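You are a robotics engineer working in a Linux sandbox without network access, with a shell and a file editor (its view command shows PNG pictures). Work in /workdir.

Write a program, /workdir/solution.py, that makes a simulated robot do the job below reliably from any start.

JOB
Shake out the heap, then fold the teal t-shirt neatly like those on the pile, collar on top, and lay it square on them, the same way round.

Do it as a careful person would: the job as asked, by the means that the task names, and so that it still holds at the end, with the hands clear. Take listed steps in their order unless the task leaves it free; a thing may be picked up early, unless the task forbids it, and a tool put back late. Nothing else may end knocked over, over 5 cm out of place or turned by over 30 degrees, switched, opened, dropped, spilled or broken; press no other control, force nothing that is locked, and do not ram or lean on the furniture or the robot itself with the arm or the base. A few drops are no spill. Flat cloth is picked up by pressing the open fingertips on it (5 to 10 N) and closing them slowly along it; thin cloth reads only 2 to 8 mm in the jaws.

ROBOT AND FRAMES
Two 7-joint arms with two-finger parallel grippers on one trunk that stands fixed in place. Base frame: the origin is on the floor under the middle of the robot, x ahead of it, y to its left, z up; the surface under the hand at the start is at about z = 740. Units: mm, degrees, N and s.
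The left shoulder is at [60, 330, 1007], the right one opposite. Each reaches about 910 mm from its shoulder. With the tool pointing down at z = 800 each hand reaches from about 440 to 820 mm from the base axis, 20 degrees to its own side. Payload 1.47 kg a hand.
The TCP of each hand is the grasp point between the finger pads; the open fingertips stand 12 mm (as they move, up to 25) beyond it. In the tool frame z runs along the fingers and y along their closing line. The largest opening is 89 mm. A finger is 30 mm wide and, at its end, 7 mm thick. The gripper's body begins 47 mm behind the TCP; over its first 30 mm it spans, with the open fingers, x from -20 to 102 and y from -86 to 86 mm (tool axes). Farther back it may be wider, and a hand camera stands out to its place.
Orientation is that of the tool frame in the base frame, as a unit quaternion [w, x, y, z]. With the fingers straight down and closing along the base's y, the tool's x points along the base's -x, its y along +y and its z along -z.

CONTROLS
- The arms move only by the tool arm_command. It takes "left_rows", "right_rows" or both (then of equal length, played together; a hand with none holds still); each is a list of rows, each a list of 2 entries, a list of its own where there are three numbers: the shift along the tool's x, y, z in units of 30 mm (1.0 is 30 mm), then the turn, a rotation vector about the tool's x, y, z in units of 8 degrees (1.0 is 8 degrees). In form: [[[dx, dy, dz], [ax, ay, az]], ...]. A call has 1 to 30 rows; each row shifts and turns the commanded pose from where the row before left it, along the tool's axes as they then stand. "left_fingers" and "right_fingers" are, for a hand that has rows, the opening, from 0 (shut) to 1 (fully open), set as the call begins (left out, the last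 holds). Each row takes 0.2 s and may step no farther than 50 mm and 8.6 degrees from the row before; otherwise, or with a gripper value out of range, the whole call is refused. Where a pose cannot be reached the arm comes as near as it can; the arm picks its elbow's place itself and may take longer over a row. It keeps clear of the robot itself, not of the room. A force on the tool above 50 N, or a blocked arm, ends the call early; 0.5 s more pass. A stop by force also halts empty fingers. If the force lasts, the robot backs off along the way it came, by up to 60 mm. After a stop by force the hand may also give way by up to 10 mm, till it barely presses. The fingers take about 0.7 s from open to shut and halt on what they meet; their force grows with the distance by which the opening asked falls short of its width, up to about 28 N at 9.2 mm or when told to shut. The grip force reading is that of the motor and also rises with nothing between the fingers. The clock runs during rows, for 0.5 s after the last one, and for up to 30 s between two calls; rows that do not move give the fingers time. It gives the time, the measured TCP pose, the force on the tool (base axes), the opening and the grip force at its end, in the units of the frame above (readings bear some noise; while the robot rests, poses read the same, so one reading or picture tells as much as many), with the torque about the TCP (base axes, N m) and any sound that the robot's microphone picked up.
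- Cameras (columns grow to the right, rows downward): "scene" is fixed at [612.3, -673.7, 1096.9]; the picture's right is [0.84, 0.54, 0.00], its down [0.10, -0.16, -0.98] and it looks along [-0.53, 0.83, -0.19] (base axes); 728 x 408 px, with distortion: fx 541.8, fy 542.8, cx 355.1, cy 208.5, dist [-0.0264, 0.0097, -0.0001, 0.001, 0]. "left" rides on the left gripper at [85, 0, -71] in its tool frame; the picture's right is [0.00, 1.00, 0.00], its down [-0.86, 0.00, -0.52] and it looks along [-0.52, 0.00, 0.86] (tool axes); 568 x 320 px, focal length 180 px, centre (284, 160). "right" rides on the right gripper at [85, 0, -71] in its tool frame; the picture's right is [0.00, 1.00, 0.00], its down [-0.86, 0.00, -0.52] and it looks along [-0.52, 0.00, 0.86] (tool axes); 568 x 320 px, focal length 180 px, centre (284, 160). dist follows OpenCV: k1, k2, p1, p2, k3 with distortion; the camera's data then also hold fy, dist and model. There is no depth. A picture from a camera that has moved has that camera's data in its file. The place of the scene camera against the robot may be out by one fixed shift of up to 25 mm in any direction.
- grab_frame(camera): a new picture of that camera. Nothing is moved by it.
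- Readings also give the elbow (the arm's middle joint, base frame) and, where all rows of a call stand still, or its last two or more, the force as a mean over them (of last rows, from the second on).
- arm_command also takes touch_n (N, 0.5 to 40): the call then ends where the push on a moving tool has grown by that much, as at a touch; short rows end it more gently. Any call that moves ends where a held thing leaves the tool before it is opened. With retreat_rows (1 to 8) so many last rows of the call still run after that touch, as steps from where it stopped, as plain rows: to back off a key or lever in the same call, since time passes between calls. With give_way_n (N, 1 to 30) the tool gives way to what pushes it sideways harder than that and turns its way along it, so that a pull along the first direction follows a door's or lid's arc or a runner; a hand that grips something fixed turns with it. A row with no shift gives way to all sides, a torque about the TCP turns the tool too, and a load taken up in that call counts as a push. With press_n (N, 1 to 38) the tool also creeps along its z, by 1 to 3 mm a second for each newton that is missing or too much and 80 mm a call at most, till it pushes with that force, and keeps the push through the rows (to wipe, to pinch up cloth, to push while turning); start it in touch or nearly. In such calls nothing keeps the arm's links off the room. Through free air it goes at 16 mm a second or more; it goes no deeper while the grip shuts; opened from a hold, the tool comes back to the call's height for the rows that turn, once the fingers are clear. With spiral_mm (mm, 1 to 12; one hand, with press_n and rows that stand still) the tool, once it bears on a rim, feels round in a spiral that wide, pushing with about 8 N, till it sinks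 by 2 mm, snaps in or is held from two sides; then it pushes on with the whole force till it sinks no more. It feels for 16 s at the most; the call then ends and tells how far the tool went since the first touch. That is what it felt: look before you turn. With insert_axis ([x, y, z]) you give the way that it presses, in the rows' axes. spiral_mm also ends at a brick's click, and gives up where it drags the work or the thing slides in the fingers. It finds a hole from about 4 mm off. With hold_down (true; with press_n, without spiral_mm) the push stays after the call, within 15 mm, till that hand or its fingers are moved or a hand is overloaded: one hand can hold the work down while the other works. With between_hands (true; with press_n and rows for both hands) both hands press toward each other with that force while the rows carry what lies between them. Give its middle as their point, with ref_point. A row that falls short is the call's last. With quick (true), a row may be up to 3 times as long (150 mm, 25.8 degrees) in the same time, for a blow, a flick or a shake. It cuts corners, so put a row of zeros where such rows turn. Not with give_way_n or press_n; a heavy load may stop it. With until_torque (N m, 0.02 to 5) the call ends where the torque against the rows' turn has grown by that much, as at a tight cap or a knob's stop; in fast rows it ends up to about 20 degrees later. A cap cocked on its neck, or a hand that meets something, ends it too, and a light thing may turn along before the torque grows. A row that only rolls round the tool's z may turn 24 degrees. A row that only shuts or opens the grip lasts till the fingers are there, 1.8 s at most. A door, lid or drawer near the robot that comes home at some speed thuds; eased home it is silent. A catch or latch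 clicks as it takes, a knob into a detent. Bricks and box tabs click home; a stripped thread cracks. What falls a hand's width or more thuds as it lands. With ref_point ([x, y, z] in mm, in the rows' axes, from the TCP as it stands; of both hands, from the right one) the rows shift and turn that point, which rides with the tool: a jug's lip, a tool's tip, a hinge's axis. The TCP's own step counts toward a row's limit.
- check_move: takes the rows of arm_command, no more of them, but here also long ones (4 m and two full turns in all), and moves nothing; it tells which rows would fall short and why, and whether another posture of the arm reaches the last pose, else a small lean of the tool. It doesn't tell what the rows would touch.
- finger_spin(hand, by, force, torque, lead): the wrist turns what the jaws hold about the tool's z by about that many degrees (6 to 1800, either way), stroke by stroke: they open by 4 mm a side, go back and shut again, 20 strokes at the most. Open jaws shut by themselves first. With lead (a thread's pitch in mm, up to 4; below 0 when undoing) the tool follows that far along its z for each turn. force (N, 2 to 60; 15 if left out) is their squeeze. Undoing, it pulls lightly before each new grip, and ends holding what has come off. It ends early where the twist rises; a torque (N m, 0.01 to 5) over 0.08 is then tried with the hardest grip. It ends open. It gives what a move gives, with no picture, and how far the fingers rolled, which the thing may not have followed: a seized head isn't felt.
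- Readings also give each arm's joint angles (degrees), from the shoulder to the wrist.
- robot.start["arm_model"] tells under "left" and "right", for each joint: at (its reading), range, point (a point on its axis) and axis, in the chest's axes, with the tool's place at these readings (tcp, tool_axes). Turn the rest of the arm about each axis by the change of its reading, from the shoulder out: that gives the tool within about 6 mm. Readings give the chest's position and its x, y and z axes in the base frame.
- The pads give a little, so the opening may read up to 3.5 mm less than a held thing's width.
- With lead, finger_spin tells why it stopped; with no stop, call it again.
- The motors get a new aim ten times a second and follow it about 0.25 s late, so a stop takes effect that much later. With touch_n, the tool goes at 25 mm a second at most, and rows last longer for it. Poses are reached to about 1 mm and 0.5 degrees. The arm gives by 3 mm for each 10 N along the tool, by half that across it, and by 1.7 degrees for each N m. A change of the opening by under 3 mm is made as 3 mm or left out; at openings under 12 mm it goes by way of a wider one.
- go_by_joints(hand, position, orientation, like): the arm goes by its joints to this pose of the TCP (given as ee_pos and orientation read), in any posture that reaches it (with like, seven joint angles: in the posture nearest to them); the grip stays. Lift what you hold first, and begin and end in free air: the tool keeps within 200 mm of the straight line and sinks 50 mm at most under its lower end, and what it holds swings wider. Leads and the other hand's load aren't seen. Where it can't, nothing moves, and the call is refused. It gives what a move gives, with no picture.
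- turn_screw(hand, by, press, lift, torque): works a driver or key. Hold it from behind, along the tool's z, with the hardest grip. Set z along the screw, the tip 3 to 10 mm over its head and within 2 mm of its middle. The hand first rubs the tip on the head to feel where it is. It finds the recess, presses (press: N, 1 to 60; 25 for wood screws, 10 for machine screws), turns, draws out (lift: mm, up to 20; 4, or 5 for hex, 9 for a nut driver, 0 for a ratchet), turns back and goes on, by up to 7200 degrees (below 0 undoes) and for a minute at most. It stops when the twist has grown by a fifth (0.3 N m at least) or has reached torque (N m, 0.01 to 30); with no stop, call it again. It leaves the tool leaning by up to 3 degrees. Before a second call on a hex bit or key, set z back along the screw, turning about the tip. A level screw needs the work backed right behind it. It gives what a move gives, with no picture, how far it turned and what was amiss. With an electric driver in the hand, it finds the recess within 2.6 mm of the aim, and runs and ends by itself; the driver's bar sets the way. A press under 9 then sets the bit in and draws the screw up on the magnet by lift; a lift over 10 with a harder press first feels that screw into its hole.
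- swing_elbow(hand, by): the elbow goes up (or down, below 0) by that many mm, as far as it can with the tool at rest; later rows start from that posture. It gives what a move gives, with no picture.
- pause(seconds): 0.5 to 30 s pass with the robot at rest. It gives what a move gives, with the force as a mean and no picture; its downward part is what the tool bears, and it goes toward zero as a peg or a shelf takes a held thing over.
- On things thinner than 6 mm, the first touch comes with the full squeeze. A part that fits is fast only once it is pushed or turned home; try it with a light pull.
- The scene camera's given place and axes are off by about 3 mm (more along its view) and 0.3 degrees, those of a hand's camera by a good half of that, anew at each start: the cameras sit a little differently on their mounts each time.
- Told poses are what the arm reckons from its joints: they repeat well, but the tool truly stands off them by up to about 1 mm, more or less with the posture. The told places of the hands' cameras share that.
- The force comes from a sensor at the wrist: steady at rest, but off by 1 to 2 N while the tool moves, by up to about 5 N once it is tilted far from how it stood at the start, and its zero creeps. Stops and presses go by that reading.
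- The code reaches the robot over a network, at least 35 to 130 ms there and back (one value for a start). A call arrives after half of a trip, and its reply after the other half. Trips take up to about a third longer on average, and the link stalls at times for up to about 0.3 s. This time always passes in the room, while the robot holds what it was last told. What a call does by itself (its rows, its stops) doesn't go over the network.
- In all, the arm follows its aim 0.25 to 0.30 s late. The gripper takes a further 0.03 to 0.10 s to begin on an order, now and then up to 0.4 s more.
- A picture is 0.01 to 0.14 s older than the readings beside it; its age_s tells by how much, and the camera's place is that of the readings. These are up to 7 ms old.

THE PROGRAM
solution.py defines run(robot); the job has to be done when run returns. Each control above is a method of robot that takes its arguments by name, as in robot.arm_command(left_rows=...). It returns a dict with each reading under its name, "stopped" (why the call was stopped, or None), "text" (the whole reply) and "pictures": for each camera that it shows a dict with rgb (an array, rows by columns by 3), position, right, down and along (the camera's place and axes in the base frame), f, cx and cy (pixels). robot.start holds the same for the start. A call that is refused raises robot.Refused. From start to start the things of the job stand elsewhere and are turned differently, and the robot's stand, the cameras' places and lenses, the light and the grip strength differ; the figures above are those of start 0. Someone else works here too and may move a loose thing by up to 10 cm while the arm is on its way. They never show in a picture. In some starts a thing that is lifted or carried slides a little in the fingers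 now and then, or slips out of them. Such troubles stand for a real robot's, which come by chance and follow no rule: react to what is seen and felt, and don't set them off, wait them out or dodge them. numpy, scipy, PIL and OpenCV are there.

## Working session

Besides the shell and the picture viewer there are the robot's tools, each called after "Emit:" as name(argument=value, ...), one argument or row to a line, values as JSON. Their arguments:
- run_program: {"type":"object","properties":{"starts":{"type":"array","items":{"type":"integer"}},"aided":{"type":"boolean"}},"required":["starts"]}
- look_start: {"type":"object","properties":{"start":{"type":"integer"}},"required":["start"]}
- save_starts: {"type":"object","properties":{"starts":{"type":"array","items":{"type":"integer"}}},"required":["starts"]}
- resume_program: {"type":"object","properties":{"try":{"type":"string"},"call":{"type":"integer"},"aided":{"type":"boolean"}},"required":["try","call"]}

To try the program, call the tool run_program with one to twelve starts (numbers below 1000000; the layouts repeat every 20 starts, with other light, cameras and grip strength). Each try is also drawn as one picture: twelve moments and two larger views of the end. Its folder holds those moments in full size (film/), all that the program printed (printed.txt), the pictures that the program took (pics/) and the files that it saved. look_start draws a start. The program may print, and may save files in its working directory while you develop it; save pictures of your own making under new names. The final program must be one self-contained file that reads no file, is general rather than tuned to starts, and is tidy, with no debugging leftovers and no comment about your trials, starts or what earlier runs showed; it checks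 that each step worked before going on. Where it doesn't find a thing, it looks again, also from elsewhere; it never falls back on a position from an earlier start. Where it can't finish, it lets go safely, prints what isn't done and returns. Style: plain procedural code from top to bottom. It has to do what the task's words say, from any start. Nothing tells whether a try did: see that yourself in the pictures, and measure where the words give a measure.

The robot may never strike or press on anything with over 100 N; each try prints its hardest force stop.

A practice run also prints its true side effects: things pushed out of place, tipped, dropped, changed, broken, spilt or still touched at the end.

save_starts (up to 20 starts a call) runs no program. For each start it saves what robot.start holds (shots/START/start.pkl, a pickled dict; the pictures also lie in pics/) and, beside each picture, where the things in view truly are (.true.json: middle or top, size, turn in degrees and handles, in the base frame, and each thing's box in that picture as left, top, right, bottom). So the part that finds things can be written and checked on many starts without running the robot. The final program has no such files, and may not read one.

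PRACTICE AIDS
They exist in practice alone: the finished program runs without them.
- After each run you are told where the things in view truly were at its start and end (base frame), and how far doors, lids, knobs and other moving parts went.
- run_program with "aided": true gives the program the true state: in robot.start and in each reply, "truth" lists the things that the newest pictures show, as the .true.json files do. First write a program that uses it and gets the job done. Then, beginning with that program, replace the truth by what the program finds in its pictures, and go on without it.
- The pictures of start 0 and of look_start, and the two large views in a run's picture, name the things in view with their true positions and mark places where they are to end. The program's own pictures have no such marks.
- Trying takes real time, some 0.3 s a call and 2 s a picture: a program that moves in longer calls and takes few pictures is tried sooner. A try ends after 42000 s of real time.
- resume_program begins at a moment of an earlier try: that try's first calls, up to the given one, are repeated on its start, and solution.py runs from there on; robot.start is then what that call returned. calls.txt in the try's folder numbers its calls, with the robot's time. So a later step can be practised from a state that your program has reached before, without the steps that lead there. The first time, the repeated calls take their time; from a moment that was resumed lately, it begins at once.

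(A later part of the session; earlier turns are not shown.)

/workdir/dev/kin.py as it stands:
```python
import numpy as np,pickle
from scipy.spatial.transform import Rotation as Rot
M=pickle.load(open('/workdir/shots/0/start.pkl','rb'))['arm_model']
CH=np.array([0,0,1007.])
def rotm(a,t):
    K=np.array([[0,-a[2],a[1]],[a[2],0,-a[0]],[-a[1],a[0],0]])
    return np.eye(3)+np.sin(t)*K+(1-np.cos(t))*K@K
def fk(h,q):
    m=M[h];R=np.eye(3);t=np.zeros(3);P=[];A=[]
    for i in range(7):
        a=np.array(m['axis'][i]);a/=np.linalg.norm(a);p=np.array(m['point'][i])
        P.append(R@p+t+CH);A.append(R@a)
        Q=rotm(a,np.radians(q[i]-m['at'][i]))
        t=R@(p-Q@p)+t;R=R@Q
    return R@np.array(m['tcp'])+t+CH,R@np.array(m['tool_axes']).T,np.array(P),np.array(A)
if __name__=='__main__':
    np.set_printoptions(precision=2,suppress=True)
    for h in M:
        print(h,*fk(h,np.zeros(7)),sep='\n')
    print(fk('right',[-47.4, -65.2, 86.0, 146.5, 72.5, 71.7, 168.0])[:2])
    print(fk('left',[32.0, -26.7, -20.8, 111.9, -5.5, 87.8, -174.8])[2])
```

```bash
cd /workdir; cat > dev/lib1.py <<'E'
import numpy as np, cv2, time, pickle
from scipy.spatial.transform import Rotation as Rot
S={}
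HANDS=('left','right')
SH={'left':np.array([60.,330,1007]),'right':np.array([60.,-330,1007])}
TABLE=740.
def V(*a): return np.array(a,float)
def unit(v): return np.asarray(v,float)/np.linalg.norm(v)
def meas(h):
    r=S['r'];q=r[h+'_orientation']
    return np.array(r[h+'_ee_pos'],float),Rot.from_quat([q[1],q[2],q[3],q[0]]).as_matrix()
def quat(R):
    q=Rot.from_matrix(R).as_quat();return [float(q[3]),float(q[0]),float(q[1]),float(q[2])]
def rotv(a,deg): return Rot.from_rotvec(unit(a)*np.radians(deg)).as_matrix()
def dirv(a): return V(np.cos(np.radians(a)),np.sin(np.radians(a)),0)
def azim(h,p): return np.degrees(np.arctan2(p[1]-SH[h][1],p[0]-SH[h][0]))
def leaned(yaw,az,tilt): return rotv(dirv(az-90),tilt)@rotv([0,0,1],yaw)@np.diag([1.,-1,-1])
def stretch(h,p,R):
    z=R[:,2];b=p-247*z;r=dirv(azim(h,p));n=np.cross(z,np.cross(V(0,0,1),r));n=n/np.linalg.norm(n)
    return np.linalg.norm(b-76*n-SH[h])
def ori(h,p,yaw=None,az=None,t0=0,lim=605):
    p=np.asarray(p,float)
    az=azim(h,p) if az is None else az
    yaw=az if yaw is None else yaw
    ts=np.arange(t0,135,3.);d=[stretch(h,p,leaned(yaw,az,t)) for t in ts]
    ok=[t for t,e in zip(ts,d) if e<=max(lim,min(d)+8)]
    return leaned(yaw,az,ok[0])
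def log(tag):
    r=S['r']
    print(f"[{tag}] t={r['t']} wall={time.time()-S['t0']:.0f} stop={r['stopped']}")
    for h in HANDS:
        if h+'_ee_pos' in r: print('    ',h[0],r[h+'_ee_pos'],'F',r[h+'_contact_force'],'op',r[h+'_opening'],'J',r[h+'_joint angles'],'err',np.round(np.linalg.norm(meas(h)[0]-S['cmd'][h][0]),1))
def rows_of(p,R,poses):
    out=[]
    for q,Q in poses:
        out.append([list(map(float,R.T@(q-p)/30)),list(map(float,np.degrees(Rot.from_matrix(R.T@Q).as_rotvec())/8))])
        p,R=q,Q
    return out
def sync(hs):
    for h in hs: S['cmd'][h]=meas(h)
def play(paths,fingers={},**kw):
    n=len(next(iter(paths.values())))
    for i in range(0,n,30):
        a=dict(kw)
        for h,ps in paths.items():
            a[h+'_rows']=rows_of(*S['cmd'][h],ps[i:i+30]);S['cmd'][h]=ps[i:i+30][-1]
            if h in fingers: a[h+'_fingers']=fingers[h]
        S['r']=S['robot'].arm_command(**a)
        if S['r']['stopped'] or 'press_n' in kw: sync(paths)
        if S['r']['stopped']: break
    return S['r']
def go(ways,step=48,fingers={},**kw):
    """ways: list of dict hand->(p,R) (optionally 'step')"""
    hs=[h for h in HANDS if any(h in w for w in ways)]
    cur={h:S['cmd'][h] for h in hs};paths={h:[] for h in hs}
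    quick=max([step]+[w.get('step',0) for w in ways])>50
    for w in ways:
        st=w.get('step',step);turn=8.3 if not quick else min(24,max(8.3,st/6))
        n=w.get('n',1);seg={}
        for h in hs:
            p,R=cur[h];q,Q=w.get(h,cur[h]);q=np.array(q,float);Q=R if Q is None else Q
            rv=Rot.from_matrix(R.T@Q).as_rotvec();seg[h]=(p,R,q,rv);cur[h]=(q,Q)
            n=max(n,int(np.ceil(np.linalg.norm(q-p)/st)),int(np.ceil(np.degrees(np.linalg.norm(rv))/turn)))
        for h,(p,R,q,rv) in seg.items():
            paths[h]+=[(p+(q-p)*t,R@Rot.from_rotvec(rv*t).as_matrix()) for t in np.arange(1,n+1)/n]
    if quick: kw['quick']=True
    return play(paths,fingers,**kw)
def at(h,p,**k): return {h:(V(*p),ori(h,p,**k))}
def grip(n=3,kw={},**f):
    return play({h:[S['cmd'][h]]*n for h in f},f,**kw)
def gbj(h,p,R,like):
    S['r']=S['robot'].go_by_joints(hand=h,position=list(map(float,p)),orientation=quat(R),like=like);S['cmd'][h]=(V(*p),R)
def snap(c):
    r=S['robot'].grab_frame(camera=c)
    t=[t for t in r.get('truth',[]) if 'lab' in t['name']]
    if t:
        S['T']=t[0];print('   truth',c,t[0]['own_corners'],'neck',t[0]['neck'],'open',t[0]['lies_open'],'top',t[0]['top_z'])
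    return r['pictures'][c]
def teal(rgb):
    f=np.log(cv2.GaussianBlur(np.asarray(rgb),(0,0),.8).astype(np.float32)+4)
    m=((2*f[...,1]-f[...,0]-f[...,2]>.22)&(f[...,1]-f[...,0]>.25)).astype(np.uint8)
    return cv2.morphologyEx(m,cv2.MORPH_OPEN,np.ones((3,3),np.uint8))
def onplane(p,u,v,z=TABLE+4):
    d=np.asarray(p['along'])+np.outer((u-p['cx'])/p['f'],p['right'])+np.outer((v-p['cy'])/p['f'],p['down'])
    k=(z-p['position'][2])/np.minimum(d[:,2],-1e-3)
    return np.asarray(p['position'])+d*k[:,None]
def init(robot):
    S['robot']=robot;S['r']=robot.start;S['t0']=time.time();S['cmd']={};sync(HANDS)
E
cat dev/lib1.py > solution.py; cat >> solution.py <<'E'
def cloth_pts(c,ymax=45):
    p=snap(c);v,u=np.nonzero(teal(p['rgb']));P=onplane(p,u,v)
    return P[(P[:,1]<ymax)&(P[:,1]>-900)&(P[:,0]>0)&(P[:,0]<900)]
def tip(P,d,inset=28):
    s=P@d;e=np.sort(s)[-5];q=P[s>e-2*inset].mean(0)
    t=P[s>e-8].mean(0)
    return t+unit(q-t)*inset
def pinch(tg,K):
    """tg: hand->(xy,yaw)"""
    w1={};w2={};w3={}
    for h,(q,yaw) in tg.items():
        p=V(q[0],q[1],TABLE+26);az=None
        if stretch(h,p,leaned(yaw,0,0))>630:
            a=azim(h,p);az=yaw=a+np.clip((yaw-a+90)%180-90,-30,30)
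        R=ori(h,p,yaw=yaw,az=az,lim=630)
        dz=15*np.sqrt(max(0,1-R[2,2]**2))+24.6*(-R[2,2])-(6 if K['op']>.7 else 0)
        p[2]=TABLE+dz
        w1[h]=(p+V(0,0,90),R);w2[h]=(p+V(0,0,20),R);w3[h]=(p+V(0,0,K['dz']),R)
    go([dict(w1,step=100),dict(w2,step=45),dict(w3,step=12)],fingers={h:K['op'] for h in tg});log('down')
    if K['press']:
        for h in tg: grip(4,dict(press_n=7),**{h:0})
    else: grip(3,**{h:0 for h in tg})
    log('shut')
def run(robot):
    init(robot)
    xs=[385.6,461.7,461.9,387.2,390.8,389.2,518.2,392.0,442.7,387.4,460.7,462.1]
    k=int(np.argmin(np.abs(np.array(xs)-robot.start['left_ee_pos'][0])))
    K=dict(op=[.45,.6,.45][k%3],press=k%2==0,dz=[2,1][k%2],shake=k%4<2)
    print(k,K)
    c=[t for t in robot.start['truth'] if 'lab' in t['name']][0]
    LP=V(400,230,1150);LR=leaned(70,-110,12)
    gbj('left',LP,LR,[15,-20,0,110,0,80,-80]);log('L')
    x,y,_=c['centre'];x+=[0,25,-25][k//4];y+=[0,20,-20,0][k%4]
    p=V(x,y,1050);gbj('right',p,ori('right',p),[35,-30,0,120,0,70,0]);log('R')
    go([{'right':(V(x,y,900),None)},{'right':(V(x,y,835),None),'step':25}],fingers={'right':.55});log('heap')
    grip(right=0);log('shut')
    def lift(y,z):
        w=[{'right':(S['cmd']['right'][0]+V(0,0,120),None),'step':60},at('right',(480,-330,1250),t0=30),at('right',(480,y,z),t0=90)]
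        if K['shake']:
            for dz in (-130,0,-130,0): w+=[{'right':(V(480,y,z+dz),None),'step':140},{}]
        go(w+[{'n':3}],step=90);log('hang');snap('left');snap('scene')
    lift(-150,1600)
    go([at('right',(480,-420,1200),t0=30),at('right',(480,-720,900))],step=70);log('laid')
    grip(2,right=.6)
    go([{'right':(S['cmd']['right'][0]+V(0,0,100),None)},at('right',(480,-250,1130),yaw=60,t0=0)],step=110);log('look')
    P=cloth_pts('right');q=tip(P,V(0,1,0));print('tip',q)
    pinch({'right':(q,90)},K)
    lift(-130,1730)
    if S['r']['right_opening']<.7: print('lost');return
    go([at('right',(480,-480,1350),t0=50)],step=70);log('laid2')
    go([{'left':(V(480,40,1020),leaned(80,-100,0))}],step=100);log('look2')
    P=cloth_pts('left');snap('scene');q=tip(P,V(0,1,0));print('tip',q)
    pinch({'left':(q,45)},K)
    go([{'left':(S['cmd']['left'][0]+V(0,0,120),None),'step':60},{**at('left',(420,60,1400),t0=60),**at('right',(420,-680,1400),t0=60,az=-20)}],step=90);log('both up')
    if S['r']['left_opening']<.7: print('lost');return
    go([{'left':(V(420,170,1400),None),'right':(V(420,-790,1400),None)}],step=10,touch_n=4);log('taut');snap('scene');snap('left')
    L=S['cmd']['left'][0][1]-S['cmd']['right'][0][1];print('span',L)
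    L=min(L-15,830)
    go([{**at('left',(270,30,1330),t0=40,az=-40),**at('right',(270,30-L,1330),t0=40,az=-35)},{'n':2},
        {**at('left',(720,30,800),az=-25),**at('right',(720,30-L,800),az=-30)}],step=60);log('laid3')
    grip(2,left=.6,right=.6)
    go([{h:(S['cmd'][h][0]+V(-20,0,100),None) for h in HANDS},{**at('left',(420,-50,1200),t0=20),**at('right',(480,-450,1200),t0=20,az=0)}],step=110);log('look3')
    snap('left');snap('scene');snap('right')
    C=np.array(S['T']['own_corners'])
    i=int(np.argmax(C[:2,0]));A=C[i];sl=C[2:];B=sl[np.argmin(sl[:,0])];m=V(*S['T']['centre'])
    pts=sorted([A,B],key=lambda p:-p[1]);pts=[p+unit(m-p)*30 for p in pts];print('pick',pts)
    if np.linalg.norm(pts[0][:2]-SH['left'][:2])>840 or np.linalg.norm(pts[0]-pts[1])<250: print('cannot');return
    pinch({h:(p,azim(h,p)) for h,p in zip(HANDS,pts)},K)
    go([{**{h:(S['cmd'][h][0]+V(0,0,120),None) for h in HANDS},'step':60},{**at('left',(380,-40,1520),t0=60),**at('right',(380,-600,1520),t0=60,az=-20)}],step=90);log('both up')
    go([{'left':(V(380,50,1520),None),'right':(V(380,-690,1520),None)}],step=10,touch_n=4);log('taut');snap('scene')
    L=S['cmd']['left'][0][1]-S['cmd']['right'][0][1]-10;print('span',L)
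    go([{**at('left',(250,0,1450),t0=60,az=-40),**at('right',(250,-L,1450),t0=60,az=-35)},{'n':2},
        {**at('left',(780,0,800),az=-25),**at('right',(780,-L,800),az=-25)}],step=60);log('laid4')
    grip(2,left=.6,right=.6)
    go([{h:(S['cmd'][h][0]+V(-20,0,100),None) for h in HANDS},{**at('left',(420,-50,1200),t0=20),**at('right',(480,-450,1200),t0=20,az=0)}],step=110);log('look4')
    snap('left');snap('scene');snap('right')
E
cat > dev/fake.py <<'E'
import sys,pickle,numpy as np,json
sys.path.insert(0,'/workdir/dev');sys.path.insert(0,'/workdir')
from kin import fk
from scipy.spatial.transform import Rotation as Rot
LIM=np.array([[-175,175],[-116,118],[-175,175],[-3,181],[-175,175],[-95,178],[-175,175]],float)
def ik(h,q,p,R,it=30):
    q=np.array(q,float)
    for _ in range(it):
        t,Q,P,A=fk(h,q);e=np.r_[p-t,300*Rot.from_matrix(R@Q.T).as_rotvec()]
        if np.linalg.norm(e)<.2:break
        J=np.vstack([np.cross(A,t-P).T,300*A.T]);d=J.T@np.linalg.solve(J@J.T+100*np.eye(6),e)
        d*=min(1,.2/np.abs(d).max());q=np.clip(q+np.degrees(d),LIM[:,0],LIM[:,1])
    return q,np.linalg.norm(e)
class Fake:
    class Refused(Exception):pass
    def __init__(s,k):
        s.start=pickle.load(open(f'/workdir/shots/{k}/start.pkl','rb'));s.start['truth']=json.load(open(f'/workdir/shots/{k}/pics/000_left.true.json'))['things']
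        s.q={h:np.array(s.start[h+'_joint angles']) for h in('left','right')};s.c={h:fk(h,s.q[h])[:2] for h in s.q};s.t=0
    def rep(s):
        r={'t':round(s.t,1),'stopped':None}
        for h in s.q:
            p,R,P,A=fk(h,s.q[h]);x=Rot.from_matrix(R).as_quat()
            r.update({h+'_ee_pos':p.round().tolist(),h+'_orientation':[x[3],*x[:3]],h+'_contact_force':0,h+'_opening':3,h+'_joint angles':s.q[h].round().tolist()})
        return r
    def go_by_joints(s,hand,position,orientation,like):
        R=Rot.from_quat([*orientation[1:],orientation[0]]).as_matrix();s.q[hand],e=ik(hand,like,np.array(position),R,100);s.c[hand]=(np.array(position),R);s.t+=3.6;return s.rep()
    def arm_command(s,**a):
        for h in s.q:
            rows=a.get(h+'_rows',[]);worst=0;ymax=0;j6=99;dq=0
            for d,w in rows:
                k=3 if a.get('quick') else 1
                assert np.linalg.norm(d)*30<=50*k and np.linalg.norm(w)*8<=8.6*k
                p,R=s.c[h];s.c[h]=(p+R@d*30,R@Rot.from_rotvec(np.radians(w)*8).as_matrix())
                q0=s.q[h];s.q[h],e=ik(h,s.q[h],*s.c[h]);worst=max(worst,e);ymax=max(ymax,fk(h,s.q[h])[2][2:,1].max());j6=min(j6,s.q[h][5]);dq=max(dq,np.abs(q0-s.q[h]).max());n=len(rows)
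            if rows and (worst>2 or ymax>385 or j6<8 or dq>25): print('  !!',h,'short',round(worst),'ymax',round(ymax),'j6',round(j6),'dq',round(dq))
        s.t+=n*.22+1;return s.rep()
    def grab_frame(s,camera): return {'pictures':s.start['pictures']}
E
cat > dev/t1.py <<'E'
from fake import *
import solution as s
s.cloth_pts=lambda c:None
s.tip=lambda P,d:np.array([480,-150,744.])
s.S['T']={'own_corners':[[720,-800,744],[400,-400,744],[200,-500,744],[720,30,744]][:],'centre':[550,-400,744]}
s.S['T']['own_corners']=[[720,30,744],[400,-400,744],[200,-300,744],[720,-800,744]]
s.run(Fake(1))
E
python3 dev/t1.py | cut -c1-150 | grep -v '^     l \[400' | sed 's/F 0 op 3//'
```

```text
1 {'op': 0.6, 'press': False, 'dz': 1, 'shake': True}
[L] t=3.6 wall=0 stop=None
     r [461.0, -422.0, 1090.0]  J [-65.0, -19.0, 44.0, 110.0, 13.0, 84.0, 155.0] err 0.7
[R] t=7.2 wall=0 stop=None
     r [334.0, -92.0, 1050.0]  J [38.0, -23.0, 3.0, 126.0, 1.0, 77.0, -1.0] err 0.0
[heap] t=9.7 wall=0 stop=None
     r [334.0, -92.0, 835.0]  J [38.0, -7.0, 3.0, 149.0, 1.0, 38.0, -1.0] err 0.0
[shut] t=11.4 wall=0 stop=None
     r [334.0, -92.0, 835.0]  J [38.0, -7.0, 3.0, 149.0, 1.0, 38.0, -1.0] err 0.0
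  !! right short 0 ymax 0 j6 7 dq 33
[hang] t=17.5 wall=0 stop=None
     r [480.0, -150.0, 1600.0]  J [30.0, -22.0, -5.0, 84.0, -6.0, 27.0, 4.0] err 0.0
[laid] t=21.5 wall=0 stop=None
     r [480.0, -720.0, 900.0]  J [-7.0, 30.0, -44.0, 97.0, 23.0, 63.0, -15.0] err 0.0
[look] t=25.5 wall=0 stop=None
     r [480.0, -250.0, 1130.0]  J [37.0, -10.0, -24.0, 100.0, -4.0, 89.0, -46.0] err 0.0
tip [ 480. -150.  744.]
[down] t=28.1 wall=0 stop=None
     r [480.0, -150.0, 766.0]  J [42.0, 19.0, -18.0, 131.0, 11.0, 31.0, -75.0] err 0.4
[shut] t=29.7 wall=0 stop=None
     r [480.0, -150.0, 766.0]  J [42.0, 19.0, -18.0, 131.0, 11.0, 31.0, -75.0] err 0.4
  !! right short 0 ymax 0 j6 -25 dq 39
[hang] t=36.7 wall=0 stop=None
     r [480.0, -130.0, 1730.0]  J [47.0, -4.0, -21.0, 64.0, -9.0, 0.0, 8.0] err 0.0
  !! right short 0 ymax 0 j6 6 dq 17
[laid2] t=39.4 wall=0 stop=None
     r [480.0, -480.0, 1350.0]  J [22.0, -35.0, -23.0, 104.0, -29.0, 60.0, 19.0] err 0.0
[look2] t=41.1 wall=0 stop=None
     l [480.0, 40.0, 1020.0]  J [-1.0, 8.0, 38.0, 101.0, -5.0, 73.0, 118.0] err 0.0
     r [480.0, -480.0, 1350.0]  J [22.0, -35.0, -23.0, 104.0, -29.0, 60.0, 19.0] err 0.0
tip [ 480. -150.  744.]
[down] t=43.6 wall=0 stop=None
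     l [480.0, -150.0, 766.0]  J [24.0, 53.0, 35.0, 82.0, -34.0, 56.0, 112.0] err 0.4
     r [480.0, -480.0, 1350.0]  J [22.0, -35.0, -23.0, 104.0, -29.0, 60.0, 19.0] err 0.0
[shut] t=45.3 wall=0 stop=None
     l [480.0, -150.0, 766.0]  J [24.0, 53.0, 35.0, 82.0, -34.0, 56.0, 112.0] err 0.4
     r [480.0, -480.0, 1350.0]  J [22.0, -35.0, -23.0, 104.0, -29.0, 60.0, 19.0] err 0.0
  !! left short 0 ymax 387 j6 47 dq 22
[both up] t=48.3 wall=0 stop=None
     l [420.0, 60.0, 1400.0]  J [22.0, -32.0, 9.0, 104.0, 12.0, 48.0, -8.0] err 0.0
     r [420.0, -680.0, 1400.0]  J [29.0, -40.0, -46.0, 92.0, -27.0, 54.0, -4.0] err 0.0
  !! left short 0 ymax 407 j6 48 dq 1
[taut] t=51.7 wall=0 stop=None
     l [420.0, 170.0, 1400.0]  J [24.0, -40.0, -5.0, 108.0, 15.0, 54.0, -20.0] err 0.0
     r [420.0, -790.0, 1400.0]  J [49.0, -37.0, -69.0, 72.0, -24.0, 59.0, -16.0] err 0.0
span 960.0
  !! left short 0 ymax 406 j6 38 dq 16
[laid3] t=56.6 wall=0 stop=None
     l [720.0, 30.0, 800.0]  J [16.0, 54.0, 13.0, 68.0, -14.0, 47.0, 6.0] err 0.0
     r [720.0, -800.0, 800.0]  J [122.0, -69.0, -144.0, 63.0, -56.0, 21.0, 22.0] err 0.0
  !! right short 0 ymax 0 j6 27 dq 30
[look3] t=60.4 wall=0 stop=None
     l [420.0, -50.0, 1200.0]  J [16.0, -5.0, 28.0, 90.0, 3.0, 74.0, -2.0] err 0.0
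     r [480.0, -450.0, 1200.0]  J [44.0, -31.0, -42.0, 104.0, -22.0, 80.0, 2.0] err 0.0
pick [array([708.97023332,   2.10117839, 744.        ]), array([ 228.84571843, -308.24163384,  744.        ])]
  !! right short 57 ymax 0 j6 49 dq 18
[down] t=63.4 wall=1 stop=None
     l [709.0, 2.0, 767.0]  J [19.0, 64.0, 15.0, 53.0, -16.0, 58.0, 7.0] err 0.1
     r [259.0, -330.0, 782.0]  J [34.0, -52.0, -59.0, 181.0, -63.0, 49.0, 33.0] err 40.6
  !! right short 41 ymax 0 j6 52 dq 4
[shut] t=65.0 wall=1 stop=None
     l [709.0, 2.0, 767.0]  J [19.0, 64.0, 15.0, 53.0, -16.0, 58.0, 7.0] err 0.1
     r [250.0, -326.0, 775.0]  J [40.0, -59.0, -68.0, 181.0, -70.0, 57.0, 37.0] err 29.2
  !! left short 0 ymax 338 j6 53 dq 26
  !! right short 5 ymax 0 j6 76 dq 21
[both up] t=68.2 wall=1 stop=None
     l [380.0, -40.0, 1520.0]  J [6.0, -13.0, 30.0, 65.0, 16.0, 63.0, -8.0] err 0.0
     r [380.0, -600.0, 1520.0]  J [59.0, -41.0, -32.0, 63.0, -56.0, 89.0, 11.0] err 0.0
[taut] t=71.2 wall=1 stop=None
     l [380.0, 50.0, 1520.0]  J [9.0, -22.0, 14.0, 74.0, 29.0, 69.0, -20.0] err 0.0
     r [380.0, -690.0, 1520.0]  J [71.0, -38.0, -45.0, 45.0, -57.0, 90.0, -2.0] err 0.0
span 730.0
  !! left short 0 ymax 350 j6 17 dq 27
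[laid4] t=76.4 wall=1 stop=None
     l [780.0, 0.0, 800.0]  J [8.0, 63.0, 27.0, 64.0, -40.0, 30.0, 20.0] err 0.0
     r [780.0, -730.0, 800.0]  J [116.0, -92.0, -102.0, 60.0, -109.0, 38.0, 34.0] err 0.0
[look4] t=80.2 wall=1 stop=None
     l [420.0, -50.0, 1200.0]  J [-21.0, -9.0, 60.0, 90.0, 10.0, 75.0, -7.0] err 0.0
     r [480.0, -450.0, 1200.0]  J [77.0, -54.0, -47.0, 101.0, -49.0, 97.0, 22.0] err 0.0
```

```bash
cd /workdir; python3 - <<'E'
s=open('solution.py').read()
s=s.replace("at('right',(480,y,z),t0=90)]","at('right',(480,y,z),t0=70,lim=636)]").replace("lift(-130,1730)","lift(-150,1710)")
s=s.replace("at('left',(420,60,1400),t0=60),**at('right',(420,-680,1400),t0=60,az=-20)","at('left',(540,40,1400),t0=50),**at('right',(540,-690,1400),t0=50,az=-30)")
s=s.replace("V(420,170,1400)","V(540,140,1400)").replace("V(420,-790,1400)","V(540,-790,1400)")
s=s.replace("at('left',(270,30,1330),t0=40,az=-40),**at('right',(270,30-L,1330),t0=40,az=-35)","at('left',(330,0,1330),t0=20),**at('right',(330,-L,1330),t0=20)")
s=s.replace("or np.linalg.norm(pts[0]-pts[1])<250","or np.linalg.norm(pts[0]-pts[1])<250 or np.linalg.norm(pts[1][:2]-SH['right'][:2])<250")
s=s.replace("at('left',(380,-40,1520),t0=60),**at('right',(380,-600,1520),t0=60,az=-20)","at('left',(480,-40,1520),t0=60),**at('right',(480,-600,1520),t0=60)").replace("V(380,50,1520)","V(480,50,1520)").replace("V(380,-690,1520)","V(480,-690,1520)")
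s=s.replace("at('left',(250,0,1450),t0=60,az=-40),**at('right',(250,-L,1450),t0=60,az=-35)","at('left',(270,-30,1450),t0=30),**at('right',(270,-30-L,1450),t0=30)")
open('solution.py','w').write(s)
E
sed -i 's/\[200,-300,744\]/[200,-600,744]/' dev/t1.py; python3 dev/t1.py | cut -c1-150 | grep -A3 '!!' | sed 's/F 0 op 3//'
```

```text
  !! right short 0 ymax 0 j6 36 dq 47
[hang] t=17.5 wall=0 stop=None
     l [400.0, 230.0, 1150.0]  J [-8.0, -21.0, 12.0, 107.0, 16.0, 97.0, 74.0] err 0.0
     r [480.0, -150.0, 1600.0]  J [30.0, -9.0, -5.0, 54.0, -2.0, 61.0, 1.0] err 0.0
--
  !! right short 0 ymax 0 j6 6 dq 47
[hang] t=36.4 wall=0 stop=None
     l [400.0, 230.0, 1150.0]  J [-8.0, -21.0, 12.0, 107.0, 16.0, 97.0, 74.0] err 0.0
     r [480.0, -150.0, 1710.0]  J [41.0, -5.0, -15.0, 52.0, -4.0, 33.0, 2.0] err 0.0
--
  !! right short 0 ymax 0 j6 29 dq 28
[look3] t=59.7 wall=0 stop=None
     l [420.0, -50.0, 1200.0]  J [-9.0, -7.0, 51.0, 90.0, 7.0, 75.0, -5.0] err 0.0
     r [480.0, -450.0, 1200.0]  J [28.0, -26.0, -34.0, 105.0, -12.0, 77.0, -5.0] err 0.0
--
  !! left short 0 ymax 365 j6 26 dq 25
  !! right short 0 ymax 0 j6 6 dq 29
[laid4] t=76.0 wall=1 stop=None
     l [780.0, 0.0, 800.0]  J [7.0, 64.0, 28.0, 64.0, -41.0, 30.0, 21.0] err 0.0
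     r [780.0, -730.0, 800.0]  J [-20.0, 66.0, -12.0, 63.0, 48.0, 10.0, -40.0] err 0.0
```

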